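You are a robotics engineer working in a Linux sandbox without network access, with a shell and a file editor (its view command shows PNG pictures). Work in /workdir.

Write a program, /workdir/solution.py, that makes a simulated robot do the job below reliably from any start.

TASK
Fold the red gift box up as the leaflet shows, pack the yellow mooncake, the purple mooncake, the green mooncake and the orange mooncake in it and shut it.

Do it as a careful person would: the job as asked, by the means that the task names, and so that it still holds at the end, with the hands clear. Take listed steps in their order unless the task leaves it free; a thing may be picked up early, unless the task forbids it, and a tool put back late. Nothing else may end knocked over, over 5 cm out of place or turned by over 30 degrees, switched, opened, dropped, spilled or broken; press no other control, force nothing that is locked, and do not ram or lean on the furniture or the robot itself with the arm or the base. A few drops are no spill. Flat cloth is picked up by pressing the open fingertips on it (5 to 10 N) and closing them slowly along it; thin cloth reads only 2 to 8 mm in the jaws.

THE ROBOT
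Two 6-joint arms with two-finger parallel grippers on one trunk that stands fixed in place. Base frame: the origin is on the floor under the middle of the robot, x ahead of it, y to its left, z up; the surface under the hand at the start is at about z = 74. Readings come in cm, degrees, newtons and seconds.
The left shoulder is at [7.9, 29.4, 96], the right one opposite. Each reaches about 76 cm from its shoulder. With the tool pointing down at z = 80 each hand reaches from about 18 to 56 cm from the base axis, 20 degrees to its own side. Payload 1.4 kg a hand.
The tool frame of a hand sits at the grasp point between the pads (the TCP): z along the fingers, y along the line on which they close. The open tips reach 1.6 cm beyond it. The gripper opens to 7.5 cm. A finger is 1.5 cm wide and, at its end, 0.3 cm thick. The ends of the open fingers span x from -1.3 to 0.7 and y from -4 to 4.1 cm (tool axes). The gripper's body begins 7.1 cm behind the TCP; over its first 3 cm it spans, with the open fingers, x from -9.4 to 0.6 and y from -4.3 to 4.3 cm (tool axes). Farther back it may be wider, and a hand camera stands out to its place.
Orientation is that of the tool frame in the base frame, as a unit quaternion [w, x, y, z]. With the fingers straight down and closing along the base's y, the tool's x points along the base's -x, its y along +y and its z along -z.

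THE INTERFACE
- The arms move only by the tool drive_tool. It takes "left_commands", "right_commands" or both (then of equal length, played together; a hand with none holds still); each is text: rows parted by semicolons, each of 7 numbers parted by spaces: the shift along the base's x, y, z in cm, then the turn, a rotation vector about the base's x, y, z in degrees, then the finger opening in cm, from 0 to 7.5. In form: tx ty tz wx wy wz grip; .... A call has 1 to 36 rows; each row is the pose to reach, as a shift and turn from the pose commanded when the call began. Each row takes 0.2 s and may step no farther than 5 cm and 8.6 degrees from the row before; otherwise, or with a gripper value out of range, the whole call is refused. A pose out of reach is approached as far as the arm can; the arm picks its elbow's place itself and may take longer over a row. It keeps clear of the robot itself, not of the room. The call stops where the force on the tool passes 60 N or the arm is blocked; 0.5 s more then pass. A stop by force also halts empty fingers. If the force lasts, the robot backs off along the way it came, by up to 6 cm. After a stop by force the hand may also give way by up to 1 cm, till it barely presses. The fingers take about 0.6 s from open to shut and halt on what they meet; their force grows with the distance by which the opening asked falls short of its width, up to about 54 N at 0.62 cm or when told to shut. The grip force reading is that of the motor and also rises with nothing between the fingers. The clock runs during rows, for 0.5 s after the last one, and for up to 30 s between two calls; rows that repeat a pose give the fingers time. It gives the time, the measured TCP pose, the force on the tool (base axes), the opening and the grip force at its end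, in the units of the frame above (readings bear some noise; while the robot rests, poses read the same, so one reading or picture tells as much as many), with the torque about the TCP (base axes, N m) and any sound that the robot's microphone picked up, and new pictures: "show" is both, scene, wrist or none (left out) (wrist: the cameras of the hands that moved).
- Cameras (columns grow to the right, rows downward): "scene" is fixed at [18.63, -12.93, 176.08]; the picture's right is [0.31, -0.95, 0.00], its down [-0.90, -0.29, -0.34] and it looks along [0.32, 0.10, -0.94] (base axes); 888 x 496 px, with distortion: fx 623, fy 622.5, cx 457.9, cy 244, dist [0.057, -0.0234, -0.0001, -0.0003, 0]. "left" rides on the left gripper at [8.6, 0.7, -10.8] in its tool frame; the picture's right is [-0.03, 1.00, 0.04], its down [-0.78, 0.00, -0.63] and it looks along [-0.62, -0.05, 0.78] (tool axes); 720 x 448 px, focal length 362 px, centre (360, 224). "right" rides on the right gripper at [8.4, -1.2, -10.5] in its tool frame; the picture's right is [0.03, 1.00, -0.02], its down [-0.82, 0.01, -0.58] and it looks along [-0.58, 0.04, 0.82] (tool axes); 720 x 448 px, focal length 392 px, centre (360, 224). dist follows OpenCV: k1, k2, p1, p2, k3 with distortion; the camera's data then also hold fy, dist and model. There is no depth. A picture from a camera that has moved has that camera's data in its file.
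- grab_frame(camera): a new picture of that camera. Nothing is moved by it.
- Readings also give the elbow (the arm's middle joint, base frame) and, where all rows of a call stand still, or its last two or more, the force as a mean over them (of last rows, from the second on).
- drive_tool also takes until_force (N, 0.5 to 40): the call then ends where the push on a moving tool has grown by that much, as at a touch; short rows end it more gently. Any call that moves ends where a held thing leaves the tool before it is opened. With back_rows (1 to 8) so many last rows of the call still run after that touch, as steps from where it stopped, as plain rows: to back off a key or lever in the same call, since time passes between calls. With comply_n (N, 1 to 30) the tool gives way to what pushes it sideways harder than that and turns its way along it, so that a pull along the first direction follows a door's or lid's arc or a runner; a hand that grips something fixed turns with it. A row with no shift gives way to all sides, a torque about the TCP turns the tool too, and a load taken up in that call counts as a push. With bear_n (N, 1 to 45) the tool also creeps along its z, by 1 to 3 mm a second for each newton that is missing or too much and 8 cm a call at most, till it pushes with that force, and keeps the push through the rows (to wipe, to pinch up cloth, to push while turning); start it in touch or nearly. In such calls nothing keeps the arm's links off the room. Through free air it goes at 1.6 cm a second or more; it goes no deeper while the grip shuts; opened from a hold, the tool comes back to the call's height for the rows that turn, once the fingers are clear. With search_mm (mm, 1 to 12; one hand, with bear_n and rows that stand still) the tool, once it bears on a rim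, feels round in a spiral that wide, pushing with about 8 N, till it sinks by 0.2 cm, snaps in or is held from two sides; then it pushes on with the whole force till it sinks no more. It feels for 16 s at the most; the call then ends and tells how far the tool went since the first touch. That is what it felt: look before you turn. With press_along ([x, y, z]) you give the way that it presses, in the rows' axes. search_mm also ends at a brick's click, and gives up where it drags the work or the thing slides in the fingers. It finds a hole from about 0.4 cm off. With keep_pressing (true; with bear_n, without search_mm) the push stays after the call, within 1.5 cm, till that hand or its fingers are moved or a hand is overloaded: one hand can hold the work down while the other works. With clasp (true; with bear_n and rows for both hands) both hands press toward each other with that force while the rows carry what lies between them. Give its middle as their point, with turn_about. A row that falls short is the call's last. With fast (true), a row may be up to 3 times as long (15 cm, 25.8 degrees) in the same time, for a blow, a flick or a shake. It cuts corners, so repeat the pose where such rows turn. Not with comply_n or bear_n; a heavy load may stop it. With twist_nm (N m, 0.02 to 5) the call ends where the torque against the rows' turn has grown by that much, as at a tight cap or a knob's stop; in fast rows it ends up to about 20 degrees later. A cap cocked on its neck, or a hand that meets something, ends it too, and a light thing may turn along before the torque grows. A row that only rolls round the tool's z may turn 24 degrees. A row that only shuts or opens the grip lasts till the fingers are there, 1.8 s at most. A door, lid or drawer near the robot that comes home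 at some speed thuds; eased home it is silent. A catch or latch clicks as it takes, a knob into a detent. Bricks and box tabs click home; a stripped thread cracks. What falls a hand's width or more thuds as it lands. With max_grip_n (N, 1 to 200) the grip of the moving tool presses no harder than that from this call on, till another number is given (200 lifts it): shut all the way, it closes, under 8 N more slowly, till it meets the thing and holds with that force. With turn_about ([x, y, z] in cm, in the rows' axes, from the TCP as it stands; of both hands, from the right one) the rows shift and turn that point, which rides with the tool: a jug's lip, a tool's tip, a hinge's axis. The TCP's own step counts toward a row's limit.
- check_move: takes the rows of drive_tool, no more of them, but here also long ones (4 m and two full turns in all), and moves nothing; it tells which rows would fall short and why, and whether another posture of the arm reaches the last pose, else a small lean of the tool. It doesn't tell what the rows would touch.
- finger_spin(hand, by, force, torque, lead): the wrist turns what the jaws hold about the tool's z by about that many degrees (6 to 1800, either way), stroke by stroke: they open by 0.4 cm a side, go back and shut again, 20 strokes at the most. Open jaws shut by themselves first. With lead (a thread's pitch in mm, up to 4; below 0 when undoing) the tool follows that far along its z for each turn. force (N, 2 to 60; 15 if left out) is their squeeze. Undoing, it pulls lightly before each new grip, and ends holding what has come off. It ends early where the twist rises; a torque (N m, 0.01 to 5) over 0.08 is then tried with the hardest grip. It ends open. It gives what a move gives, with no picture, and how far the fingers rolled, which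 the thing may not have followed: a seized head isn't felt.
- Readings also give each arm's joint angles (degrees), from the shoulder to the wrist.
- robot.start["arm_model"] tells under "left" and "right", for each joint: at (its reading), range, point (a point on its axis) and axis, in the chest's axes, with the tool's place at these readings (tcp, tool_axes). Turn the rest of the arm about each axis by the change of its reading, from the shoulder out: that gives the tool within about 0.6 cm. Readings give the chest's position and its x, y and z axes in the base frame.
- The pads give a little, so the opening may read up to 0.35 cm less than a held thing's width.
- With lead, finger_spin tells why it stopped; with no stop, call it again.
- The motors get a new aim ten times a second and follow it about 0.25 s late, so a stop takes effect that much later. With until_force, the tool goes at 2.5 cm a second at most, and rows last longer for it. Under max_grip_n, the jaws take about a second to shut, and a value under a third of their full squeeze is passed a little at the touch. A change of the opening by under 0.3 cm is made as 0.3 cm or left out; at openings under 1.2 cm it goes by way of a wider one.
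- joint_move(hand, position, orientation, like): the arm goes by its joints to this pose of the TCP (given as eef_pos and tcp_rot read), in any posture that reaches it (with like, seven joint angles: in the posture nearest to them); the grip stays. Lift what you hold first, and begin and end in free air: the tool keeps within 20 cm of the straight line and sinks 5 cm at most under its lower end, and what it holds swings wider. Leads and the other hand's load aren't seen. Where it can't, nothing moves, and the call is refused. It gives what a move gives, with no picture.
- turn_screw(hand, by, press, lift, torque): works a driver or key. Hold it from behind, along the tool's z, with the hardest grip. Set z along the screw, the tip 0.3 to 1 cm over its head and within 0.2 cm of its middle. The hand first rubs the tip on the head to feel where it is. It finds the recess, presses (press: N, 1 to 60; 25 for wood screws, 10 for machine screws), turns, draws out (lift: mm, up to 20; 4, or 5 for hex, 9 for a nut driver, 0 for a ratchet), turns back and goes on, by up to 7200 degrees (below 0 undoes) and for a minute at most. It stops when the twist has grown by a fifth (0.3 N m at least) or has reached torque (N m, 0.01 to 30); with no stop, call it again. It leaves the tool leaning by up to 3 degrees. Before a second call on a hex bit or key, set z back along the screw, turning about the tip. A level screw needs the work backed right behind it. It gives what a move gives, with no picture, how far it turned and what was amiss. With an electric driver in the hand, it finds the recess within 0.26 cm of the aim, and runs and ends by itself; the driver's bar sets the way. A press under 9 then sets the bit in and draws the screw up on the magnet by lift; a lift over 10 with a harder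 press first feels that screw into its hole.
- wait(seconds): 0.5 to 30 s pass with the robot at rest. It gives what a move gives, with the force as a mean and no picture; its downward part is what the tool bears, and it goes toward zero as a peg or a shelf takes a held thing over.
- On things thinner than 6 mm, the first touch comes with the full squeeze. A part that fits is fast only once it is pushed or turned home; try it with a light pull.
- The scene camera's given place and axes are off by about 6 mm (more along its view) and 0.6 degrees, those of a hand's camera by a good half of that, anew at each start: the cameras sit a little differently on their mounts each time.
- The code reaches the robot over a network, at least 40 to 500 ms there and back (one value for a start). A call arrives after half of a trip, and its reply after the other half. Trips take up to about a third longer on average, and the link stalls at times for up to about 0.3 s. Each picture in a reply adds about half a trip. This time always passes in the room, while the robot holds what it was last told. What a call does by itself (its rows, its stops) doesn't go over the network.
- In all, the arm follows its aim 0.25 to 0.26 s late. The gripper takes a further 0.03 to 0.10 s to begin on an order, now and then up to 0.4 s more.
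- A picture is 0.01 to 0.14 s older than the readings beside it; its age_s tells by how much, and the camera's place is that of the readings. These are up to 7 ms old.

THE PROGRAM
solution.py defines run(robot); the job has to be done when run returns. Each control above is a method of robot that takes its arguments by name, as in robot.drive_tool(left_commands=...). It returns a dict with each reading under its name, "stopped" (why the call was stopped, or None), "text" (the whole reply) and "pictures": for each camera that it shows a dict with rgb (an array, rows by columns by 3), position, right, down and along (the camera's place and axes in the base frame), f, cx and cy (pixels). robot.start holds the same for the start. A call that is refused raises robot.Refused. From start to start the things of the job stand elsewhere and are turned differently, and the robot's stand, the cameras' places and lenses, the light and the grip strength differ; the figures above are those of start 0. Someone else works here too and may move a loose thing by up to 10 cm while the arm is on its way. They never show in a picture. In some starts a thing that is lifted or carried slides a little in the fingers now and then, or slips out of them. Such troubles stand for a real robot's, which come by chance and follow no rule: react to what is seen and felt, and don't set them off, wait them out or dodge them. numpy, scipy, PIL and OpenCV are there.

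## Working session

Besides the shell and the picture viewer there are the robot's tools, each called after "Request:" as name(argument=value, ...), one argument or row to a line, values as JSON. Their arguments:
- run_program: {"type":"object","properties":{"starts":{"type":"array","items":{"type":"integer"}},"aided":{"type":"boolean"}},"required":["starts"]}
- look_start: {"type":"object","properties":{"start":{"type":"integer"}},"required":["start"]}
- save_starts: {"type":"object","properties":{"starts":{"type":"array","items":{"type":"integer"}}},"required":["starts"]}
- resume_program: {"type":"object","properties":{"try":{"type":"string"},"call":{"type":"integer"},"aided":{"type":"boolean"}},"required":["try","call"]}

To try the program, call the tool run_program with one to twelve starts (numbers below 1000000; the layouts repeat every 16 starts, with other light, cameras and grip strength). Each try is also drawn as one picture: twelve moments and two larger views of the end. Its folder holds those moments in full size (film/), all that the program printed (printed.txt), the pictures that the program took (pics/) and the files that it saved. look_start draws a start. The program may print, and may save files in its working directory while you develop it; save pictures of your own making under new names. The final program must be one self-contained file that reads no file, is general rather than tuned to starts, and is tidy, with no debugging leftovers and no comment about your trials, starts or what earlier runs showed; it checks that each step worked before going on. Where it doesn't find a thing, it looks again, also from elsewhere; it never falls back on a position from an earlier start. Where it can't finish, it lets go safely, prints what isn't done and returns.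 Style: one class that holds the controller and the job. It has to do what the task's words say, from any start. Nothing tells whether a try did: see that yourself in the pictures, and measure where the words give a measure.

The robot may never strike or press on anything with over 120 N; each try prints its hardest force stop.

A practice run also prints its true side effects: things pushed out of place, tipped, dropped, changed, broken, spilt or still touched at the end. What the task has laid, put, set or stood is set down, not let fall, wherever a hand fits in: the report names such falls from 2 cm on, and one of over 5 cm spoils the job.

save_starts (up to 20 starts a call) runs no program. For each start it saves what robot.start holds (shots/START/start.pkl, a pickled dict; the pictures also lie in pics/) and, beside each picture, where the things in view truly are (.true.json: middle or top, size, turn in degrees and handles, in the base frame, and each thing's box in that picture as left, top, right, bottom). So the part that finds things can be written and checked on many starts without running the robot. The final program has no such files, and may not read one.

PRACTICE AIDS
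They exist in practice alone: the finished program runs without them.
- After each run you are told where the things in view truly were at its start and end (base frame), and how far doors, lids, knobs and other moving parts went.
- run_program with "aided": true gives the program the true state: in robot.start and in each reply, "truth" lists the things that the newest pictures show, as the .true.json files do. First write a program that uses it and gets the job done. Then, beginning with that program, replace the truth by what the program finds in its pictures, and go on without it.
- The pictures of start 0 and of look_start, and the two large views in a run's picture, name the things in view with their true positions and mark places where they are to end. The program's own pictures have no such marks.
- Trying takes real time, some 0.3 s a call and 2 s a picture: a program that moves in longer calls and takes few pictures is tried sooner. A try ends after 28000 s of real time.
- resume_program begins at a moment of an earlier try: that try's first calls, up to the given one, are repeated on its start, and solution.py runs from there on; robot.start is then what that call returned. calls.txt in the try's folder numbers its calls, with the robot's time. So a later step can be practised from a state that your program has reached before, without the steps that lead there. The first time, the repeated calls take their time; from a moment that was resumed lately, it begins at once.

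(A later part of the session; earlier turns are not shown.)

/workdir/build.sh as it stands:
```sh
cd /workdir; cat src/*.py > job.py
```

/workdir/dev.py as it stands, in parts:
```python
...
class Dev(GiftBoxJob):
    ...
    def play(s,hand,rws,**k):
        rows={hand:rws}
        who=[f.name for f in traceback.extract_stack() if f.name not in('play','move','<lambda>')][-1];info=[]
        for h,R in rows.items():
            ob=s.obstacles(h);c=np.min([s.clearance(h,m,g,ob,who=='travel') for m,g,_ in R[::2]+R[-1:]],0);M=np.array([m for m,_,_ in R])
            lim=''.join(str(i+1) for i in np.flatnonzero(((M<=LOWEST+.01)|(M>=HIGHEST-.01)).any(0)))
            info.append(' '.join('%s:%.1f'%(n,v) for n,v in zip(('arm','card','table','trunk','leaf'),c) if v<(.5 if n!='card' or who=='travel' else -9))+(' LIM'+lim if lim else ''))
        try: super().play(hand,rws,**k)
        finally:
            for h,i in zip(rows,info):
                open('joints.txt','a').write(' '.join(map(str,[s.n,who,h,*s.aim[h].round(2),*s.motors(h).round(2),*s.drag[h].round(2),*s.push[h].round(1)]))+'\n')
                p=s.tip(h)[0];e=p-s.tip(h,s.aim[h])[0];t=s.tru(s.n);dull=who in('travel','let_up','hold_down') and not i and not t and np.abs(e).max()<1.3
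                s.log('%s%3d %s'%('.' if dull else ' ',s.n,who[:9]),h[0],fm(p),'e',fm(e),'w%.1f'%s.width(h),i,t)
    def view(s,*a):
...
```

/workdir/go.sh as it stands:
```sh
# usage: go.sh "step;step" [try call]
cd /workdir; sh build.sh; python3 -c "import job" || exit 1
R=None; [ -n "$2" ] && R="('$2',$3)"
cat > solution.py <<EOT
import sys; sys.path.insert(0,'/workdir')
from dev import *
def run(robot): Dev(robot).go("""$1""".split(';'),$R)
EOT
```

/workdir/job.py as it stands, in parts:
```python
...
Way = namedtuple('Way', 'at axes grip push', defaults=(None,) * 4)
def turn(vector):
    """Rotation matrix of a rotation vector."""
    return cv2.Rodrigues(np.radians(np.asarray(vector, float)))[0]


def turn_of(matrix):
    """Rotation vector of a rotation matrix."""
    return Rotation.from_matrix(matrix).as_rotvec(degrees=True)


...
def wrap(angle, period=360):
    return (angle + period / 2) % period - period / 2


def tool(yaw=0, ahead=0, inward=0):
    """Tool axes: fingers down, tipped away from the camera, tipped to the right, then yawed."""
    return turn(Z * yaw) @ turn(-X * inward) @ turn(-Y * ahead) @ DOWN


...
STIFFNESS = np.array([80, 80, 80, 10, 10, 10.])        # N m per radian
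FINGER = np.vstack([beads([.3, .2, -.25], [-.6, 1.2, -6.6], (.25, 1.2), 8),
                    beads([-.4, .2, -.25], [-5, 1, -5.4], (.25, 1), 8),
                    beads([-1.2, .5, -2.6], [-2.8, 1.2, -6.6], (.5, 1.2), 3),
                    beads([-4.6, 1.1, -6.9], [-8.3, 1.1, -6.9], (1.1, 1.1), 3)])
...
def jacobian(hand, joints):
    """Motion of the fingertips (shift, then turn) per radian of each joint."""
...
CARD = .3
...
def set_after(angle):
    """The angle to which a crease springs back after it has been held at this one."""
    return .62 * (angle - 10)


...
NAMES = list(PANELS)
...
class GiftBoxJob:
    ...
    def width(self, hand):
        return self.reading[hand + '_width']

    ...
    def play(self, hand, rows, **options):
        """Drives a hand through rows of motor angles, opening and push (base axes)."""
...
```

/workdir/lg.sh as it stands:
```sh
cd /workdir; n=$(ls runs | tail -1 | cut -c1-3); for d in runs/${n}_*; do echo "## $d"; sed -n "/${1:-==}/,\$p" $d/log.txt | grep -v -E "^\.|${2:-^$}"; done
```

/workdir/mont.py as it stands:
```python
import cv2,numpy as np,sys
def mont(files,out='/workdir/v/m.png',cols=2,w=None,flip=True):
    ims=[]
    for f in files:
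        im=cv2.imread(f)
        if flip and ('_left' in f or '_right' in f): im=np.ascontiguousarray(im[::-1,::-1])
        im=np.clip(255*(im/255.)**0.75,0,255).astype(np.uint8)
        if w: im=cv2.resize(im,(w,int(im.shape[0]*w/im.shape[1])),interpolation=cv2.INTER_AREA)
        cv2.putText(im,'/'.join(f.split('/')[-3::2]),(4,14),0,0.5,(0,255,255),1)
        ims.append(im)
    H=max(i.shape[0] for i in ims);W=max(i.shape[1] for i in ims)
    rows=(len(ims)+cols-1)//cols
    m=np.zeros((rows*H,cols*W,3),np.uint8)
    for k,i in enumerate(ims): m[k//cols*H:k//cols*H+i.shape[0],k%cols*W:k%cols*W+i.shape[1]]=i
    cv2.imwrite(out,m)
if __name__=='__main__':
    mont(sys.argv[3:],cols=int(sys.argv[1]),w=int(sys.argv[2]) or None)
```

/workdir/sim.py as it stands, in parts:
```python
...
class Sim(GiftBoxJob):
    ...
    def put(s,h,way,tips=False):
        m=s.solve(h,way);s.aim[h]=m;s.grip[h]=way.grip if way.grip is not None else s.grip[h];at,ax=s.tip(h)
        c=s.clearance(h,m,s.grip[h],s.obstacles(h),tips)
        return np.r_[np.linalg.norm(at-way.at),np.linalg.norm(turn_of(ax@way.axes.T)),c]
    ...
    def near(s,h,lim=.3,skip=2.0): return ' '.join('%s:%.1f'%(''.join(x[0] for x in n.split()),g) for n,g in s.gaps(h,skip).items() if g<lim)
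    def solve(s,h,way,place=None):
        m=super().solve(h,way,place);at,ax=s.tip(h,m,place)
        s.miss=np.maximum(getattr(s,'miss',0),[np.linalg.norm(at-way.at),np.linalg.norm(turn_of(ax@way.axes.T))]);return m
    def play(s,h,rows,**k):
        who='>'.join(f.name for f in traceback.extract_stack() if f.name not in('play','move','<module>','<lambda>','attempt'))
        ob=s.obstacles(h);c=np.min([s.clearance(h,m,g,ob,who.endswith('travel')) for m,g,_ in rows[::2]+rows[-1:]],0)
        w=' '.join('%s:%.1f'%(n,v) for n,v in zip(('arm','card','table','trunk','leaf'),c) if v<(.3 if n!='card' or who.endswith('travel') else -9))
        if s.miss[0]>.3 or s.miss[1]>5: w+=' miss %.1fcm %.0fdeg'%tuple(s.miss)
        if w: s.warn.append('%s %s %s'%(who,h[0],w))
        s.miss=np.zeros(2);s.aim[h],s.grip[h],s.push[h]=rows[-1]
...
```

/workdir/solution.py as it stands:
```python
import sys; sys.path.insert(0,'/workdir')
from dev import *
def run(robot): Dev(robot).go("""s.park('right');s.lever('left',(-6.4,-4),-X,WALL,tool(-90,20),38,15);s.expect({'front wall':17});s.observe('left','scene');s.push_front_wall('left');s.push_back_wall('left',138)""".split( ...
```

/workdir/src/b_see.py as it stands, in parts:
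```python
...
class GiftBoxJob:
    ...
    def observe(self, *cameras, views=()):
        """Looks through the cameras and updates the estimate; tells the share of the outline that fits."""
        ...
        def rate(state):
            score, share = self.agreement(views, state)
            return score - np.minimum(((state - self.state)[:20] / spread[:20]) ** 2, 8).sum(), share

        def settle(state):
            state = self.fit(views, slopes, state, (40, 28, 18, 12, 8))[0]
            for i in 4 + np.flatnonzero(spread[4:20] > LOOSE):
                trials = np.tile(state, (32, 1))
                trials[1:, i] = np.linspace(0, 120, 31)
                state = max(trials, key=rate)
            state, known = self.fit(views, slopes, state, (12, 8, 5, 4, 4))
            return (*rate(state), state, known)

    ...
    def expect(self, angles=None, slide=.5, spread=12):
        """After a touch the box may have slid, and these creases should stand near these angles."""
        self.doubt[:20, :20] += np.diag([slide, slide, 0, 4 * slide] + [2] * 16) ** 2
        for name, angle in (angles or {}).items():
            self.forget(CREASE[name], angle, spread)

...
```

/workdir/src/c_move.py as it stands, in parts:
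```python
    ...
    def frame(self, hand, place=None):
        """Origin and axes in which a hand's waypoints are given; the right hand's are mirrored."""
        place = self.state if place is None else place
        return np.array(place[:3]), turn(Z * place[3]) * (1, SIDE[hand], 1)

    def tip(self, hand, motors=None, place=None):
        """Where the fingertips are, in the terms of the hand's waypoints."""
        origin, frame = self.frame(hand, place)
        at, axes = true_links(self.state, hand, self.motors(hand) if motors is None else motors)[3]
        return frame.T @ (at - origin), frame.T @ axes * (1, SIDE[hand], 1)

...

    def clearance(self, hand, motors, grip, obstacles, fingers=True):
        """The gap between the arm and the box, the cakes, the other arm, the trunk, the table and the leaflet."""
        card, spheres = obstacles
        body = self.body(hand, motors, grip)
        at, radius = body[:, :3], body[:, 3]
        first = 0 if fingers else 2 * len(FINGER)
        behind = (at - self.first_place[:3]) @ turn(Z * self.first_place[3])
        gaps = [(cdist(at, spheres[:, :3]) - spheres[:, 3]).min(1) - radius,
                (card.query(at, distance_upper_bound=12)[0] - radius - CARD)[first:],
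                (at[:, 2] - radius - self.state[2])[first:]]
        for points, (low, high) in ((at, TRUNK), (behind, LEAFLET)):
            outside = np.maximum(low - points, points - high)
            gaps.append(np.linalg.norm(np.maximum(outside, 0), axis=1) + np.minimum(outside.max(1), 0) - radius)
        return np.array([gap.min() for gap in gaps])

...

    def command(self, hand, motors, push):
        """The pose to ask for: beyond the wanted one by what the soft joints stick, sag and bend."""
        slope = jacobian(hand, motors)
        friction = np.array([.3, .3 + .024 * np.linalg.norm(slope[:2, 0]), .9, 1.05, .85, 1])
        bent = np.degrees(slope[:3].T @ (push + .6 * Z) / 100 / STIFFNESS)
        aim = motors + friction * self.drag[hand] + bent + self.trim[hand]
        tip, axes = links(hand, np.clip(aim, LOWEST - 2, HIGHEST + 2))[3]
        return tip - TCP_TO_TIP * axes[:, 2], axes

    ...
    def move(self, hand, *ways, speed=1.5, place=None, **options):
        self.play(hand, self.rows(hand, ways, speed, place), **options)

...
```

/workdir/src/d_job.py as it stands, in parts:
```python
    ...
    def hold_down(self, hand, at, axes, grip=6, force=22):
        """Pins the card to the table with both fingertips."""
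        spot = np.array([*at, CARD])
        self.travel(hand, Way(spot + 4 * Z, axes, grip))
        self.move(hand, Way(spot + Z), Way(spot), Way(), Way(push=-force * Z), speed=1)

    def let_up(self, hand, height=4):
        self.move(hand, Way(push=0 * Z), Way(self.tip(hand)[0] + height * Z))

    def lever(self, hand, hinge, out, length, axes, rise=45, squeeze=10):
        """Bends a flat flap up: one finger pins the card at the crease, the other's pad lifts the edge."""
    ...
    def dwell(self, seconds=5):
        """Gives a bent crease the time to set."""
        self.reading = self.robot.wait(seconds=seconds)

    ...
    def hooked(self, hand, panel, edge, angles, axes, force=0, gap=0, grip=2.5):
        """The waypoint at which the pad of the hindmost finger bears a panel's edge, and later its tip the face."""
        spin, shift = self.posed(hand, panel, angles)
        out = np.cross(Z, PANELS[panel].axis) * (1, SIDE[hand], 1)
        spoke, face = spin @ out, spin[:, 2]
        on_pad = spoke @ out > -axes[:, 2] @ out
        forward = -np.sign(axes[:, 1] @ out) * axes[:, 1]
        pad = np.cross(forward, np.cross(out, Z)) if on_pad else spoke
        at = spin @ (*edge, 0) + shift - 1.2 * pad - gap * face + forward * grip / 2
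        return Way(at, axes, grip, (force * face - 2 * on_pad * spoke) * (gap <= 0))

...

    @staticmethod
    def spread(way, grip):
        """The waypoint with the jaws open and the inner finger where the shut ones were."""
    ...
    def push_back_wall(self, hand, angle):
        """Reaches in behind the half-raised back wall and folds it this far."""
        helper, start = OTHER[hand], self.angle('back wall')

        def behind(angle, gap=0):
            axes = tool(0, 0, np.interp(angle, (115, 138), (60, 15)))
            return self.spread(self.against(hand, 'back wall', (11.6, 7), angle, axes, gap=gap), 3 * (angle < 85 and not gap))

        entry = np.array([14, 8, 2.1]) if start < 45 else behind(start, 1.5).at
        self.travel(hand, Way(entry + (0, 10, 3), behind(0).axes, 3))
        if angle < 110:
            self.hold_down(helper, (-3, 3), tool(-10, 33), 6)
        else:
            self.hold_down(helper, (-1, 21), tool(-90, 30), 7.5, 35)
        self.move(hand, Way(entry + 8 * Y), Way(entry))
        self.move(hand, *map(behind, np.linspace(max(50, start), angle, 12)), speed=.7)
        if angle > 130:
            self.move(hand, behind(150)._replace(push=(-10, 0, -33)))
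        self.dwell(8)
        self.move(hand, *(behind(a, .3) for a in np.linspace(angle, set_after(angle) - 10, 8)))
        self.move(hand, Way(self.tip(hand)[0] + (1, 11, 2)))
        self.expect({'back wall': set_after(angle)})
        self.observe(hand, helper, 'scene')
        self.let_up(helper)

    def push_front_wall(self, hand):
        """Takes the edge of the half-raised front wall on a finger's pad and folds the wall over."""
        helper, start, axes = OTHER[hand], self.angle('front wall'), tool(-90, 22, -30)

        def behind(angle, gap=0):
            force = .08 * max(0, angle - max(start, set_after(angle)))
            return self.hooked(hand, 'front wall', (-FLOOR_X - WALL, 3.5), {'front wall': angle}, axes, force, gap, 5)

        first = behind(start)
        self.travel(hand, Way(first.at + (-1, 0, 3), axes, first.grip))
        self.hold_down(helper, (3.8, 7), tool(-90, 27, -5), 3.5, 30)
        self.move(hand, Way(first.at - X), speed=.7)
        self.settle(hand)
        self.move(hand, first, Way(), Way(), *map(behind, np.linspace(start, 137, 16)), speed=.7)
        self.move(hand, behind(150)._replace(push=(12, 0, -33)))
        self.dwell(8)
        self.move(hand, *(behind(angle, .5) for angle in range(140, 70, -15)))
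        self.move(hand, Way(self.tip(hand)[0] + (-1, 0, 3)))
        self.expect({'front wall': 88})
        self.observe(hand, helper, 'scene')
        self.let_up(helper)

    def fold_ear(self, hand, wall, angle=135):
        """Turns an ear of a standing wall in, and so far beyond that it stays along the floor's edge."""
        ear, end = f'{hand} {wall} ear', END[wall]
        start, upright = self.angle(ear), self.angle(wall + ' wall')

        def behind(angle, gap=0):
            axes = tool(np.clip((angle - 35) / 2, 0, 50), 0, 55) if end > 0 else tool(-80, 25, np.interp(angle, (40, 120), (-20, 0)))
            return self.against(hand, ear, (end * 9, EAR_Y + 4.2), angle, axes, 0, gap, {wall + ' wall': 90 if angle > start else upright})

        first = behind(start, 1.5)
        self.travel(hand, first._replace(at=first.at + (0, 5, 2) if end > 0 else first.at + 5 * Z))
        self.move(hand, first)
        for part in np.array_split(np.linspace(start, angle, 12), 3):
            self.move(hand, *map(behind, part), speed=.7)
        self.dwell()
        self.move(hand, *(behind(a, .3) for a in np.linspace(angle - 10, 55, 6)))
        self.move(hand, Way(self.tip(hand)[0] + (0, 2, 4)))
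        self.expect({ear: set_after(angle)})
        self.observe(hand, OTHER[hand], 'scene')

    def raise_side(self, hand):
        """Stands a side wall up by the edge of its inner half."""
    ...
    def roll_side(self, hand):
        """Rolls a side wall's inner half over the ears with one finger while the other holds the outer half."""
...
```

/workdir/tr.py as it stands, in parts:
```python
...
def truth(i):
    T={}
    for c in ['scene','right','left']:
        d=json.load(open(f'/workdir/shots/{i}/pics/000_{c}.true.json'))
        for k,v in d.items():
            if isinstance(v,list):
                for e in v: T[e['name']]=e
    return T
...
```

```bash
cd /workdir && sh lg.sh == settle
```

```text
## runs/040_start0
== s.park('right') from call 62 t 116.5
== s.lever('left',(-6.4,-4),-X,WALL,tool(-90,20),38,15) from call 63 t 120.8
  64 travel l -9.9,-3.5,3.7 e -0.4,0.5,-0.5 w7.5  LIM4 
  65 lever l -9.6,-3.9,0.6 e -0.1,0.1,-0.3 w7.5  
  69 lever l -10.1,-3.7,-0.6 e -0.9,0.3,-0.7 w7.4  
  70 squeeze l -10.0,-3.7,-0.6 e -0.8,0.3,-0.7 w7.2  
  71 lever l -8.3,-4.0,2.0 e 0.2,0.0,-0.5 w6.5  fw=42
  73 lever l -9.2,-4.1,2.8 e -0.8,-0.1,0.4 w7.0  fw=15
  74 lever l -9.5,-4.4,8.3 e -0.3,-0.2,0.5 w7.5  
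== s.expect({'front wall':17}) from call 74 t 150.3
== s.observe('left','scene') from call 74 t 150.3
  76 OBS ls 0.91 -0.3,-0.6,-0.1,-0.1 fw=15 bw=46 llw=20 row=-4(0) rwt=3(0) riw=3(0) 0.1s
== s.push_front_wall('left') from call 76 t 150.3
  77 travel l -11.3,4.1,4.3 e -0.5,0.6,-0.5 w5.1  LIM4 
  80 push_fron l -11.0,3.7,1.5 e -0.2,0.2,-0.3 w5.1  
  85 push_fron l -3.7,4.8,2.5 e -3.1,1.3,-2.5 w5.1  box(41.4 5.1 74.2 0 t0) fw=67
  86 push_fron l -4.1,6.0,0.3 e -4.2,2.5,-3.8 w5.1  fw=64
  88 push_fron l -6.8,4.6,5.3 e -1.0,1.1,-1.0 w5.1  fw=52
  89 push_fron l -7.6,4.6,8.4 e 0.1,0.0,0.1 w5.1  fw=34
  92 OBS lrs 0.87 -0.2,-0.7,-0.1,-0.2 fw=35 bw=45 llw=20 row=-3(0) rwt=3(-0) riw=4(-0) 0.2s
== s.push_back_wall('left',138) from call 93 t 196.1
  94 travel l 14.2,18.3,5.0 e 0.2,0.4,-0.1 w3.0  LIM34 
  97 push_back l 13.8,7.8,2.0 e -0.2,-0.2,-0.1 w3.0  box(41.4 5.1 74.5 0 t2)
  98 push_back l 3.2,6.6,3.8 e 0.0,-0.3,0.0 w0.1  box(40.0 5.3 74.2 4 t0) bw=116
  99 push_back l 1.2,7.7,1.7 e -1.3,0.8,-1.3 w0.1  lbe=-12 bw=143 rbe=-12
 101 push_back l 9.6,7.0,4.7 e 0.0,-0.1,0.1 w0.1  lbe=-36 bw=96 rbe=-36
 102 push_back l 11.0,18.1,6.9 e 0.4,0.1,0.2 w0.1  
 105 OBS lrs 0.85 -0.3,-0.6,-0.1,-0.8 fw=35 bw=95 lbe=0(-36) llw=22 rbe=-0(-36) row=-7(-0) riw=3(0) 0.2s
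```

```bash
cd /workdir && ls runs/040_start0/film; sed -n '80,90p' runs/040_start0/calls.txt | cut -c1-200; grep -E "^8[4-8] " runs/040_start0/joints.txt; grep -E "^(98|100|102|104) " runs/034_start0/joints.txt;  python3 mont.py 2 640 $(ls runs/040_start0/film/* | sed -n '6,7p;10p;12p')
```

```text
00_113s.png
01_121s.png
02_141s.png
03_149s.png
04_151s.png
05_168s.png
06_178s.png
07_192s.png
08_204s.png
09_217s.png
10_237s.png
11_241s.png
80 164.4 s drive_tool
81 165.2 s drive_tool
82 166.1 s drive_tool
83 166.9 s drive_tool
84 167.7 s drive_tool
85 175.3 s drive_tool
86 178.3 s drive_tool
87 186.9 s wait
88 190.8 s drive_tool
89 192.0 s drive_tool
90 192.1 s grab_frame
84 settle left -55.58 18.23 61.0 -114.91 13.51 -43.07 -55.6 18.2 61.3 -115.0 13.5 -43.1 0.8 -0.8 -0.8 0.8 -0.8 -0.8 0.0 0.0 0.0
85 push_front_wall left -39.64 20.28 44.24 -101.68 4.1 -56.03 -39.8 21.3 45.8 -97.3 1.0 -55.7 1.0 1.0 -1.0 -1.0 -1.0 -1.0 3.2 0.2 -3.4
86 push_front_wall left -38.79 22.91 43.31 -103.4 3.59 -56.72 -38.2 25.4 44.2 -95.3 -0.4 -55.8 1.0 1.0 -1.0 -1.0 -1.0 -1.0 12.0 0.6 -33.0
88 push_front_wall left -46.77 11.56 52.1 -100.43 8.35 -50.3 -46.5 11.8 52.7 -97.9 7.6 -50.1 -1.0 -1.0 1.0 -1.0 1.0 1.0 0.0 0.0 0.0
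98 push_front_wall left -54.18 11.83 60.86 -111.59 13.88 -43.16 -54.0 12.0 61.0 -111.7 14.2 -43.4 1.0 -1.0 -1.0 1.0 -1.0 -1.0 3.0 0.3 -0.3
100 push_front_wall left -47.43 9.6 54.32 -101.53 7.56 -46.85 -47.7 9.3 55.0 -101.2 7.4 -46.5 1.0 -0.52 -1.0 1.0 -1.0 -1.0 2.6 0.3 0.8
102 push_front_wall left -39.25 14.67 43.55 -90.54 -2.12 -50.15 -39.4 14.7 44.3 -90.6 -2.1 -50.0 1.0 1.0 -1.0 1.0 -1.0 -1.0 3.6 0.4 -1.1
104 push_front_wall left -34.1 22.63 34.84 -85.28 -7.98 -52.79 -34.6 22.5 35.1 -82.4 -10.3 -51.9 1.0 1.0 -1.0 -0.66 -1.0 -1.0 3.0 0.3 -3.6
```

View /workdir/v/m.png

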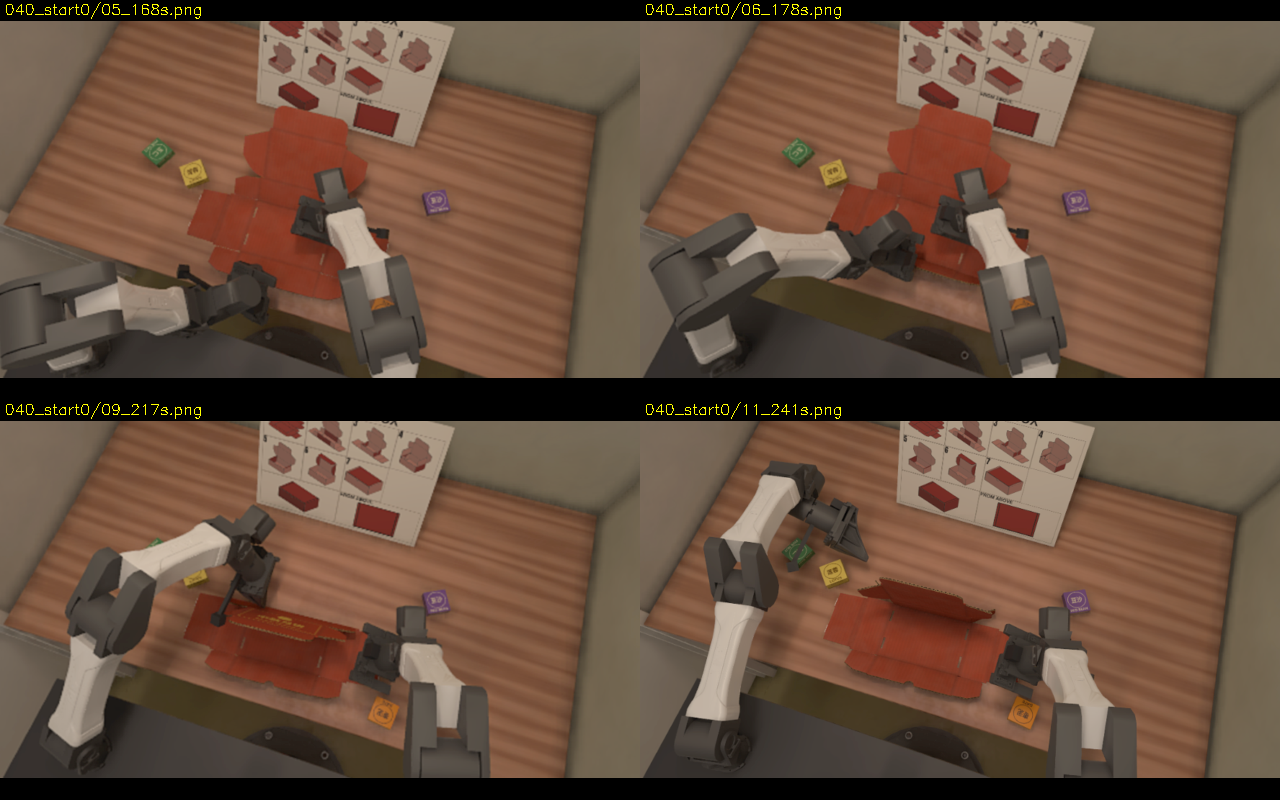

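```bash
cd /workdir && python3 - <<'E'
s=open('src/c_move.py').read()
s=s.replace('''    @staticmethod
    def sweep''','''    def follow(self, hand, ways):
        """Pushes card along the waypoints, step by step, and harder by as much as the fingertips lag."""
        extra = 0
        for way in ways:
            along = way.push / (np.linalg.norm(way.push) + 1e-9)
            self.move(hand, way._replace(push=way.push + extra * along), speed=.7)
            slope = jacobian(hand, self.aim[hand])[:3].T @ self.frame(hand)[1] @ along
            lag = (self.tip(hand, self.aim[hand])[0] - self.tip(hand)[0]) @ along
            extra = np.clip(extra + .8 * lag / max(.3, (slope ** 2 / STIFFNESS).sum() / 100), -2, 5)

    @staticmethod
    def sweep''')
open('src/c_move.py','w').write(s)
s=open('src/d_job.py').read()
s=s.replace('''        self.move(hand, first, Way(), Way(), *map(behind, np.linspace(start, 137, 16)), speed=.7)
''','''        self.follow(hand, map(behind, np.linspace(start, 137, 16)))
''')
s=s.replace("(force * face - 2 * on_pad * spoke)","(force * face - 2 * (spoke[2] < .6) * spoke)").replace("- 1.2 * pad - gap * face","- 1.2 * pad - (gap + .1) * face")
open('src/d_job.py','w').write(s)
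s=open('dev.py').read()
s=s.replace("'w%.1f'%s.width(h),i,t)","'w%.1f'%s.width(h),'F%.1f'%np.linalg.norm(s.push[h]) if who=='follow' else '',i,t)")
open('dev.py','w').write(s)
E
sh go.sh "s.push_front_wall('left')" 040_start0 76
```

```text
(no output)
```

Request:
resume_program(
  try="040_start0",
  call=76,
  aided=true,
)

```text
start 0: the program ran to its end; ended at 202 s after 29 calls; force stops 0; side effects: none; picture: runs/041_start0/film.png
truly, at the start (base frame, cm): red gift box middle [41.1, 4.8, 74.2], turned -88.0 degrees; yellow mooncake middle [48.2, 31.4, 75.2], turned -49.0 degrees; red gift box inside top [41.5, 4.8, 74.3], turned -88.0 degrees; purple mooncake middle [59.1, -26.0, 75.2], turned -62.0 degrees; green mooncake middle [50.6, 41.9, 75.2], turned 158.0 degrees; orange mooncake middle [30.7, -20.9, 75.2], turned 83.0 degrees; red gift box right front ear middle [32.0, -7.8, 74.2], turned to -0.0 degrees (shut 90.0, open 0.0); red gift box front wall middle [31.6, 4.5, 74.2], turned to 0.0 degrees (shut 90.0, open 0.0); red gift box left front ear middle [31.3, 16.9, 74.2], turned to -0.0 degrees (shut 90.0, open 0.0); red gift box left wall top middle [40.6, 21.3, 74.2], turned to 0.0 degrees (shut 90.0, open 0.0); red gift box left outer wall middle [40.7, 17.8, 74.2], turned to 0.0 degrees (shut 90.0, open 0.0); red gift box left inner wall middle [40.5, 24.7, 74.2], turned to 0.0 degrees (shut 90.0, open 0.0); red gift box right outer wall middle [41.5, -8.2, 74.2], turned to 0.0 degrees (shut 90.0, open 0.0); red gift box right wall top middle [41.6, -11.7, 74.2], turned to 0.0 degrees (shut 90.0, open 0.0); red gift box right inner wall middle [41.7, -15.1, 74.2], turned to 0.0 degrees (shut 90.0, open 0.0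); red gift box left back ear middle [50.1, 17.4, 74.2], turned to 0.0 degrees (shut 90.0, open 0.0)
truly, at the end (base frame, cm): red gift box middle [41.0, 4.9, 74.2], turned -87.0 degrees; yellow mooncake middle [48.2, 31.4, 75.2], turned -49.0 degrees; red gift box inside top [41.4, 4.9, 74.3], turned -87.0 degrees; purple mooncake middle [59.1, -26.0, 75.2], turned -62.0 degrees; green mooncake middle [50.6, 41.9, 75.2], turned 158.0 degrees; orange mooncake middle [30.7, -20.9, 75.2], turned 83.0 degrees; red gift box right outer wall middle [41.6, -8.1, 74.2], turned to 0.0 degrees (shut 90.0, open 0.0); red gift box right back ear middle [50.1, -7.0, 76.3], turned to 0.0 degrees (shut 90.0, open 0.0); red gift box front wall middle [34.9, 4.6, 77.3], turned to 95.8 degrees (shut 90.0, open 0.0); red gift box right wall top middle [41.7, -11.6, 74.2], turned to -0.0 degrees (shut 90.0, open 0.0); red gift box left front ear middle [32.3, 16.0, 77.4], turned to -44.6 degrees (shut 90.0, open 0.0); red gift box back wall middle [49.6, 5.3, 76.5], turned to 45.6 degrees (shut 90.0, open 0.0); red gift box right front ear middle [33.4, -7.0, 77.4], turned to -44.6 degrees (shut 90.0, open 0.0); red gift box right inner wall middle [41.9, -15.0, 74.2], turned to -0.0 degrees (shut 90.0, open 0.0); red gift box right lid wing middle [56.7, -5.4, 83.3], turned to 0.0 degrees (shut 90.0, open 0.0); red gift box lid middle [56.1, 5.6, 83.2], turned to 0.1 degrees (shut 90.0, open 0.0)
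truly, parts that move: red gift box right front ear turns from 90 (shut) to 0 (open) degrees: -0 at the start, -78.8 to -0 on the way, -44.6 at the end; red gift box front wall turns from 90 (shut) to 0 (open) degrees: 0 at the start, 0 to 161.1 on the way, 95.8 at the end; red gift box left front ear turns from 90 (shut) to 0 (open) degrees: -0 at the start, -78.8 to -0 on the way, -44.6 at the end; red gift box left wall top turns from 90 (shut) to 0 (open) degrees: 0 at the start, 0 to 0 on the way, -0 at the end; red gift box left outer wall turns from 90 (shut) to 0 (open) degrees: 0 at the start, 0 to 0 on the way, 0 at the end; red gift box left inner wall turns from 90 (shut) to 0 (open) degrees: 0 at the start, 0 to 0 on the way, -0 at the end; red gift box right outer wall turns from 90 (shut) to 0 (open) degrees: 0 at the start, 0 to 0 on the way, 0 at the end; red gift box right wall top turns from 90 (shut) to 0 (open) degrees: 0 at the start, 0 to 0 on the way, -0 at the end
```

```bash
cd /workdir && sh lg.sh == settle
```

```text
## runs/041_start0
== s.push_front_wall('left') from call 76 t 150.6
  77 travel l -11.2,4.1,4.2 e -0.4,0.6,-0.5 w5.1   LIM4 
  80 push_fron l -11.0,3.8,1.5 e -0.2,0.3,-0.2 w5.1   
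  82 follow l -9.5,3.5,1.8 e 0.3,-0.0,0.1 w5.1 F2.0  
  83 follow l -9.3,3.5,2.7 e 0.3,-0.0,0.1 w5.1 F1.5  fw=22
  84 follow l -9.2,3.5,3.3 e -0.0,-0.0,-0.1 w5.1 F1.2  fw=26
  85 follow l -9.1,3.5,3.8 e -0.5,-0.0,-0.4 w5.1 F0.6  fw=29
  86 follow l -8.8,3.5,4.3 e -0.7,-0.0,-0.5 w5.1 F1.4  fw=35
  87 follow l -8.2,3.5,5.0 e -0.8,-0.0,-0.4 w5.1 F2.5  fw=42
  88 follow l -7.3,3.5,5.6 e -0.5,0.0,-0.3 w5.1 F3.6  fw=53
  89 follow l -6.2,3.6,6.1 e -0.2,0.1,-0.1 w5.1 F4.5  fw=63
  90 follow l -5.4,3.6,6.5 e -0.0,0.1,0.1 w5.1 F4.9  box(41.0 4.9 74.2 3 t0) fw=74
  91 follow l -4.1,3.6,6.8 e 0.5,0.1,0.3 w5.1 F5.2  fw=88
  92 follow l -3.5,3.5,6.7 e 0.4,0.0,0.2 w5.1 F4.6  fw=96
  93 follow l -2.7,3.6,6.6 e 0.5,0.1,0.2 w5.1 F4.1  fw=104
  94 follow l -2.2,3.5,6.4 e 0.3,0.0,0.2 w5.1 F3.4  fw=110
  95 follow l -1.5,3.4,6.1 e 0.3,-0.1,0.1 w5.1 F3.3  fw=119
  96 follow l -1.0,3.4,5.6 e 0.3,-0.1,0.1 w5.1 F3.0  fw=128
  97 follow l -0.5,3.4,5.2 e 0.2,-0.1,0.1 w5.1 F2.8  fw=135
  98 push_fron l 0.1,3.8,2.5 e 0.0,0.3,-1.7 w5.0   fw=161 rfe=-76 lfe=-76
 100 push_fron l -5.9,3.6,6.2 e -0.1,0.1,-0.1 w5.1   fw=96 rfe=-45 lfe=-45
 101 push_fron l -6.7,3.4,9.6 e 0.2,-0.3,0.4 w5.1   
 104 OBS lrs 0.76 -0.1,-0.7,-0.1,-0.6 fw=96 bw=45 lfe=-2(-45) llw=20 rfe=1(-45) row=-3(0) rwt=3(-0) riw=3(-0) 0.2s
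```

```bash
cd /workdir && python3 - <<'E'
s=open('src/b_see.py').read()
s=s.replace('''                trials = np.tile(state, (32, 1))
                trials[1:, i] = np.linspace(0, 120, 31)''','''                trials = np.tile(state, (40, 1))
                trials[1:, i] = np.linspace(-60 * ('ear' in NAMES[i - 3]), 130, 39)''')
s=s.replace('''[slide, slide, 0, 4 * slide] + [2] * 16) ** 2''','''[slide, slide, 0, 4 * slide, *4 * (np.abs(self.state[4:20]) > 8)]) ** 2''')
open('src/b_see.py','w').write(s)
s=open('src/d_job.py').read()
s=s.replace("force = .08 * max(0, angle - max(start, set_after(angle)))\n","force = min(angle / 17, 4.3)\n")
s=s.replace("self.expect({'front wall': 88})","self.expect({'front wall': 93, 'left front ear': -40, 'right front ear': -40})")
s=s.replace("self.expect({'back wall': set_after(angle)})","self.expect({'back wall': 93, 'left back ear': -40, 'right back ear': -40} if angle > 130 else {'back wall': set_after(angle)})")
s=s.replace('''        for part in np.array_split(np.linspace(start, angle, 12), 3):
            self.move(hand, *map(behind, part), speed=.7)
        self.dwell()''','''        self.follow(hand, map(behind, np.linspace(start + 10, angle, 12)))
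        self.dwell()''')
open('src/d_job.py','w').write(s)
E
sh go.sh "s.forget([CREASE['right '+n] for n in SIDE_WALL],0,.1);s.expect({'left front ear':-40,'right front ear':-40});s.push_back_wall('left',138);s.park('right');s.lever('left',(-2,16.8),Y,6.1,tool(0,25));s.expect({'left inner wall':20});s.observe('left','scene');s.hold_down('right',(0,7),tool(-90,27,-10),4,30);s.fold_ear('left','front');s.fold_ear('left','back');s.raise_side('left');s.roll_side('left')" 041_start0 105
cat > t8.py <<'E'
from sim import *
for place in ((40,5,74,4),(45,0,74,0)):
  s=Sim(place,bw=95,fw=95,llw=20,fe=-40,be=-40);print(place)
  s.lever('left',(-2,16.8),Y,6.1,tool(0,25));s.expect({'left inner wall':20});s.hold_down('right',(0,7),tool(-90,27,-10),4,30);print(s.near('right',1.5));s.fold_ear('left','front');s.fold_ear('left','back');s.raise_side('left');s.roll_side('left')
  print(*s.warn,sep='\n')
E
python3 t8.py
```

```text
(40, 5, 74, 4)
f:0.8 fw:0.2 l:-0.5 tf:-2.0 rfe:0.3 rlw:-0.6
lever>travel l card:0.3
hold_down>travel r card:-1.8
fold_ear>travel l card:-0.1
(45, 0, 74, 0)
f:0.8 fw:0.2 l:-0.9 tf:-2.4 rfe:0.3 rlw:-0.8
lever>travel l card:0.3
hold_down>travel r card:-1.9
fold_ear>travel l card:-0.1
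```

```bash
cd /workdir && python3 - <<'E'
s=open('src/c_move.py').read()
s=s.replace('''    def clearance(self, hand, motors, grip, obstacles, fingers=True):
        """The gap between the arm and the box, the cakes, the other arm, the trunk, the table and the leaflet."""''','''    def clearance(self, hand, motors, grip, obstacles, bare=0):
        """The arm's gaps to the cakes and the other arm, the box, the table, the trunk and the leaflet.

        The last `bare` cm of the fingers may touch the box and the table."""''')
s=s.replace("        first = 0 if fingers else 2 * len(FINGER)\n","        counts = np.r_[np.tile(-FINGER[:, 2] > bare, 2), np.ones(len(body) - 2 * len(FINGER), bool)]\n").replace("[first:]","[counts]")
s=s.replace('''    def command(self''','''    def room(self, hand, way, obstacles, bare=0, place=None):
        """How freely a hand takes a pose: its least gap, less what it misses the pose by."""
        motors = self.solve(hand, way, place)
        at, axes = self.tip(hand, motors, place)
        miss = 3 * np.linalg.norm(at - way.at) + np.linalg.norm(turn_of(axes @ way.axes.T)) / 5
        return min(self.clearance(hand, motors, way.grip, obstacles, bare).min(), 2) - miss

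    def roomiest(self, hand, ways, bare=0, place=None):
        """The first of the poses that leave the most room."""
        obstacles = self.obstacles(hand)
        return max(ways, key=lambda way: round(self.room(hand, way, obstacles, bare, place), 1))

    def command(self''')
open('src/c_move.py','w').write(s)
s=open('src/d_job.py').read()
s=s.replace('''    def let_up''','''    def hold_floor(self, hand):
        """Pins the box by its floor, on the hand's own side."""
        way = self.roomiest(hand, [Way(np.array([x, 5.5, CARD]), tool(yaw, ahead, inward), 4) for ahead in (28, 35, 20)
                                   for yaw in (-45, -20, -70, -90) for inward in (0, -12) for x in (0, -1.5, 1.5)], 3.5)
        self.hold_down(hand, way.at[:2], way.axes, way.grip, 28)

    def let_up''')
open('src/d_job.py','w').write(s)
s=open('dev.py').read()
s=s.replace("ob,who=='travel')","ob,0 if who=='travel' else 9)")
open('dev.py','w').write(s)
s=open('sim.py').read()
s=s.replace("ob,who.endswith('travel'))","ob,0 if who.endswith('travel') else 9)").replace("s.obstacles(h),tips)","s.obstacles(h),0 if tips else 9)")
open('sim.py','w').write(s)
E
sh go.sh "s.forget([CREASE['right '+n] for n in SIDE_WALL],0,.1);s.expect({'left front ear':-40,'right front ear':-40});s.push_back_wall('left',138);s.park('right');s.lever('left',(-2.5,16.8),Y,6.1,tool(0,28));s.expect({'left inner wall':20});s.observe('left','scene');s.hold_floor('right');s.fold_ear('left','front');s.fold_ear('left','back');s.raise_side('left');s.roll_side('left')" 041_start0 105
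sed -i "s/s.hold_down('right',(0,7),tool(-90,27,-10),4,30)/s.hold_floor('right');print(s.tip('right'))/; s/(-2,16.8),Y,6.1,tool(0,25)/(-2.5,16.8),Y,6.1,tool(0,28)/" t8.py; python3 t8.py
```

```text
(40, 5, 74, 4)
(array([-0. ,  5.5,  0.3]), array([[-0.6,  0.7,  0.4],
       [ 0.6,  0.7, -0.4],
       [-0.6,  0. , -0.8]]))
f:1.1 fw:-0.1 l:0.0 tf:0.4 rfe:0.6
hold_floor>hold_down>travel r arm:-0.5 card:-0.2
(45, 0, 74, 0)
(array([0. , 5.5, 0.3]), array([[-0.6,  0.7,  0.4],
       [ 0.6,  0.7, -0.4],
       [-0.6, -0. , -0.8]]))
f:1.1 fw:-0.1 l:0.0 tf:0.0 rfe:0.6 rlw:1.4
hold_floor>hold_down>travel r card:-0.2
```

Request:
resume_program(
  try="041_start0",
  call=105,
  aided=true,
)

```text
start 0: the program ran to its end; ended at 268 s after 24 calls; force stops 0; side effects: none; picture: runs/042_start0/film.png
truly, at the start (base frame, cm): red gift box middle [41.1, 4.8, 74.2], turned -88.0 degrees; yellow mooncake middle [48.2, 31.4, 75.2], turned -49.0 degrees; red gift box inside top [41.5, 4.8, 74.3], turned -88.0 degrees; purple mooncake middle [59.1, -26.0, 75.2], turned -62.0 degrees; green mooncake middle [50.6, 41.9, 75.2], turned 158.0 degrees; orange mooncake middle [30.7, -20.9, 75.2], turned 83.0 degrees; red gift box right front ear middle [32.0, -7.8, 74.2], turned to -0.0 degrees (shut 90.0, open 0.0); red gift box front wall middle [31.6, 4.5, 74.2], turned to 0.0 degrees (shut 90.0, open 0.0); red gift box left front ear middle [31.3, 16.9, 74.2], turned to -0.0 degrees (shut 90.0, open 0.0); red gift box left wall top middle [40.6, 21.3, 74.2], turned to 0.0 degrees (shut 90.0, open 0.0); red gift box left outer wall middle [40.7, 17.8, 74.2], turned to 0.0 degrees (shut 90.0, open 0.0); red gift box left inner wall middle [40.5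, 24.7, 74.2], turned to 0.0 degrees (shut 90.0, open 0.0); red gift box right outer wall middle [41.5, -8.2, 74.2], turned to 0.0 degrees (shut 90.0, open 0.0); red gift box right wall top middle [41.6, -11.7, 74.2], turned to 0.0 degrees (shut 90.0, open 0.0); red gift box right inner wall middle [41.7, -15.1, 74.2], turned to 0.0 degrees (shut 90.0, open 0.0); red gift box left back ear middle [50.1, 17.4, 74.2], turned to 0.0 degrees (shut 90.0, open 0.0)
truly, at the end (base frame, cm): red gift box middle [40.2, 4.9, 74.2], turned -86.0 degrees; yellow mooncake middle [48.2, 31.4, 75.2], turned -49.0 degrees; red gift box inside top [40.6, 5.0, 74.3], turned -86.0 degrees; purple mooncake middle [59.1, -26.0, 75.2], turned -62.0 degrees; green mooncake middle [50.6, 41.9, 75.2], turned 158.0 degrees; orange mooncake middle [30.7, -20.9, 75.2], turned 83.0 degrees; red gift box left inner wall middle [38.7, 24.8, 74.2], turned to -0.1 degrees (shut 90.0, open 0.0); red gift box left wall top middle [38.9, 21.4, 74.2], turned to 0.1 degrees (shut 90.0, open 0.0); red gift box left outer wall middle [39.2, 17.9, 74.2], turned to 0.0 degrees (shut 90.0, open 0.0); red gift box left front ear middle [30.6, 15.8, 76.9], turned to -44.5 degrees (shut 90.0, open 0.0); red gift box left back ear middle [47.1, 17.2, 77.4], turned to -39.9 degrees (shut 90.0, open 0.0); red gift box left lid wing middle [43.5, 16.2, 86.7], turned to 15.0 degrees (shut 90.0, open 0.0); red gift box front wall middle [33.5, 4.4, 77.3], turned to 82.9 degrees (shut 90.0, open 0.0); red gift box back wall middle [46.2, 5.4, 77.3], turned to 97.3 degrees (shut 90.0, open 0.0); red gift box lid middle [45.0, 5.3, 86.6], turned to -0.0 degrees (shut 90.0, open 0.0); red gift box tuck flap middle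 [43.9, 5.2, 95.6], turned to 0.1 degrees (shut 90.0, open 0.0)
truly, parts that move: red gift box right front ear turns from 90 (shut) to 0 (open) degrees: -0 at the start, -78.8 to -0 on the way, -44.6 at the end; red gift box front wall turns from 90 (shut) to 0 (open) degrees: 0 at the start, 0 to 161.1 on the way, 82.9 at the end; red gift box left front ear turns from 90 (shut) to 0 (open) degrees: -0 at the start, -78.8 to -0 on the way, -44.5 at the end; red gift box left wall top turns from 90 (shut) to 0 (open) degrees: 0 at the start, -0.2 to 0.1 on the way, 0.1 at the end; red gift box left outer wall turns from 90 (shut) to 0 (open) degrees: 0 at the start, -0.3 to 0.2 on the way, 0 at the end; red gift box left inner wall turns from 90 (shut) to 0 (open) degrees: 0 at the start, -0.1 to 0 on the way, -0.1 at the end; red gift box right outer wall turns from 90 (shut) to 0 (open) degrees: 0 at the start, 0 to 2.6 on the way, 0 at the end; red gift box right wall top turns from 90 (shut) to 0 (open) degrees: 0 at the start, -0.2 to 0 on the way, -0.2 at the end
```

```bash
cd /workdir && sh lg.sh == settle
```

```text
## runs/042_start0
== s.forget([CREASE['right '+n] for n in SIDE_WALL],0,.1) from call 105 t 202.3
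== s.expect({'left front ear':-40,'right front ear':-40}) from call 105 t 202.3
== s.push_back_wall('left',138) from call 105 t 202.3
 106 travel l 12.4,17.4,4.5 e -0.2,0.3,-0.1 w3.0   LIM4 
 109 push_back l 12.5,7.2,1.6 e -0.1,0.0,-0.1 w3.0   box(41.0 4.9 74.7 3 t3) row=3
 110 push_back l 2.3,6.7,3.6 e -0.9,-0.2,-0.2 w0.0   box(40.2 5.0 74.2 5 t0) row=-0 bw=135
 111 push_back l 0.9,6.9,2.0 e -1.6,0.0,-1.0 w0.0   rbe=-16 bw=145 lbe=-16
 113 push_back l 9.5,6.9,4.6 e -0.1,-0.1,0.1 w0.0   rbe=-40 bw=97 lbe=-40 llw=15
 114 push_back l 10.8,18.1,7.1 e 0.3,0.1,0.4 w0.0   
 117 OBS lrs 0.77 -0.2,-0.8,-0.1,-0.4 fw=94 bw=97 lfe=-55 lbe=-39 llw=15 rfe=0?(-45) rbe=-37(-40) 0.8s
== s.park('right') from call 118 t 248.1
 119 travel r -10.0,37.4,23.3 e 0.1,-0.1,0.2 w7.5   fw=83
== s.lever('left',(-2.5,16.8),Y,6.1,tool(0,28)) from call 119 t 251.7
 120 travel l -2.8,19.7,3.8 e -0.3,0.1,-0.3 w7.5   LIM34 
 121 lever l -2.7,19.7,0.8 e -0.2,-0.0,-0.2 w7.5   
   !! {'left hand out of reach, approached as far as the arm can': "row 9 (row 9: the arm would meet the robot's body; short by 0.6 cm and 1.0 degrees)"}
   !! {'left hand out of reach, approached as far as the arm can': "row 1 (row 1: the arm would meet the robot's body; short by 4.2 cm and 8.0 degrees)"}
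   !! {'left hand out of reach, approached as far as the arm can': "row 1 (row 1: the arm would meet the robot's body; short by 4.3 cm and 8.0 degrees)"}
   !! {'left hand out of reach, approached as far as the arm can': "row 1 (row 1: the arm would meet the robot's body; short by 4.1 cm and 8.0 degrees)"}
 129 lever l -2.5,19.7,0.1 e 0.0,0.0,0.0 w7.5   
EXC Unfinished("the left hand was stopped: row 1 (row 1: the arm would meet the robot's body; short by 4.1 cm and 8.0 degrees)") [('lever', 835), ('move', 730), ('play', 42), ('play', 691)]
```

```bash
cd /workdir && cat tr.py; python3 - <<'E'
import tr
from job import *
np.set_printoptions(suppress=True,precision=1,linewidth=200)
T=tr.truth(0)
print([ (k) for k in T if 'gift' not in k]); print(T['orange mooncake'])
for i in range(16):
    T=tr.truth(i);b=T['red gift box'];h=b['yaw']+90
    o=[]
    for n,e in T.items():
        if 'gift' in n or 'goal' in n: continue
        p=(np.array(e.get('centre',e.get('top')))-b['centre'])@turn(Z*h)
        o.append('%s(%.0f,%.0f)'%(n[:3],*p[:2]))
    print(i,np.array(b['centre'][:2]),wrap(h),*o)
E
python3 mont.py 4 400 $(for i in 1 2 5 6 7 8 11 13; do ls shots/$i/pics/*scene.png; done)
```

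```text
import json,pickle,numpy as np
def truth(i):
    T={}
    for c in ['scene','right','left']:
        d=json.load(open(f'/workdir/shots/{i}/pics/000_{c}.true.json'))
        for k,v in d.items():
            if isinstance(v,list):
                for e in v: T[e['name']]=e
    return T
def start(i): return pickle.load(open(f'/workdir/shots/{i}/start.pkl','rb'))
['yellow mooncake', 'purple mooncake', 'green mooncake', 'orange mooncake']
{'name': 'orange mooncake', 'centre': [30.7, -20.9, 75.2], 'size': [5.3, 5.3, 2.4], 'yaw': 83.0, 'tilt': 0, 'foot_top_z': [74.0, 76.4]}
0 [41.1  4.8] 2.0 yel(8,26) pur(17,-31) gre(11,37) ora(-11,-25)
1 [30.5 -1.2] -54.0 yel(44,-10) pur(-25,25) gre(33,-12) ora(-13,46)
2 [31.3  3.1] 13.0 yel(11,-24) pur(2,30) gre(-1,-33) ora(21,32)
3 [41.1 -5.2] 3.0 yel(29,25) pur(-8,-32) gre(-3,44) ora(17,-25)
4 [37.2  1.9] 3.0 yel(16,16) pur(1,-35) gre(-10,-23) ora(9,34)
5 [32.4 -5.8] -18.0 yel(-6,39) pur(15,-41) gre(23,-21) ora(10,26)
6 [45.2 13.5] 37.0 yel(-1,-42) pur(26,22) gre(-4,-27) ora(12,25)
7 [41.7 15.5] 20.0 yel(31,27) pur(-4,-37) gre(23,-20) ora(17,24)
8 [ 23.3 -22.5] -40.0 yel(-11,23) gre(15,24) ora(9,-41) lea(41,-0)
9 [34.4 10.7] 10.0 yel(3,36) pur(16,-39) gre(-6,31) ora(11,-25)
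10 [39.6 -2. ] 25.0 yel(-13,-26) pur(7,-32) gre(14,25) ora(23,21)
11 [45.4 11.4] 20.0 yel(6,29) pur(-10,-37) gre(23,27) ora(-8,-29)
12 [ 38.4 -12.4] -12.0 yel(11,-29) pur(22,-20) gre(-2,34) ora(5,35)
13 [31.5 10.6] 14.0 yel(-2,-27) pur(24,33) gre(11,-26) ora(15,21)
14 [40.5  7.6] 18.0 yel(-1,29) pur(17,26) gre(9,-37) ora(-13,-29)
15 [32.3 -4.9] -5.0 yel(-7,26) pur(4,-40) gre(15,-29) ora(4,34)
```

View /workdir/v/m.png

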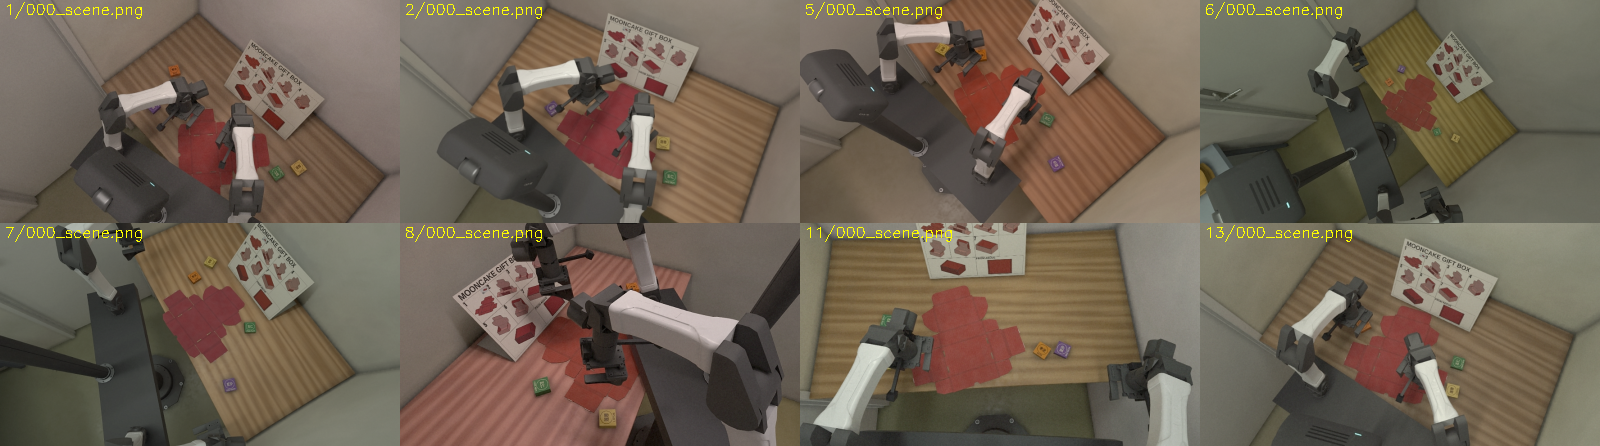

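```bash
cd /workdir && python3 - <<'E'
s=open('src/d_job.py').read()
s=s.replace('''    def let_up''','''    def slide_box(self, hand, goal):
        """Slides the box over the table to a place (x, y, heading) under both fingertips."""
        start, goal = self.state[:4].copy(), np.insert(goal, 2, self.state[2])
        way = Way(np.array([1, 0, CARD]), tool(-10, 20), 7.5)
        self.hold_down(hand, way.at[:2], way.axes, way.grip, 14)
        span = np.linalg.norm((goal - start)[:2])
        push = 4 * (goal - start)[:3] / max(span, 2) - 14 * Z
        places = np.linspace(start, goal, 3 + int(span / .8 + abs(goal[3] - start[3]) / 3))
        self.play(hand, [(self.solve(hand, way, place), way.grip, push) for place in places])
        at = self.tip(hand, place=goal)[0] - way.at
        self.state[:4] = goal + np.r_[(self.frame(hand, goal)[1] @ at)[:2], 0, 0]
        self.aim[hand] = self.motors(hand)
        self.let_up(hand)
        self.expect(slide=2)
        self.observe(hand, 'scene')

    def let_up''')
open('src/d_job.py','w').write(s)
s=open('src/b_see.py').read()
s=s.replace("spread[:20]) ** 2, 8).sum()","spread[:20]) ** 2 * 3, 25).sum()")
open('src/b_see.py','w').write(s)
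E
sh go.sh "s.forget([CREASE['right '+n] for n in SIDE_WALL],0,.1);s.park('right');s.slide_box('left',(46.,1,0));s.lever('left',(-6.4,-4),-X,WALL,tool(-90,20),38,15);s.expect({'front wall':17});s.observe('left','scene');s.push_front_wall('left');s.push_back_wall('left',138);s.park('right');s.lever('left',(-2.5,16.8),Y,6.1,tool(0,25));s.expect({'left inner wall':20});s.observe('left','scene');s.hold_floor('right');s.fold_ear('left','front');s.fold_ear('left','back');s.raise_side('left');s.roll_side('left')" 029_start0 62
```

```text
(no output)
```

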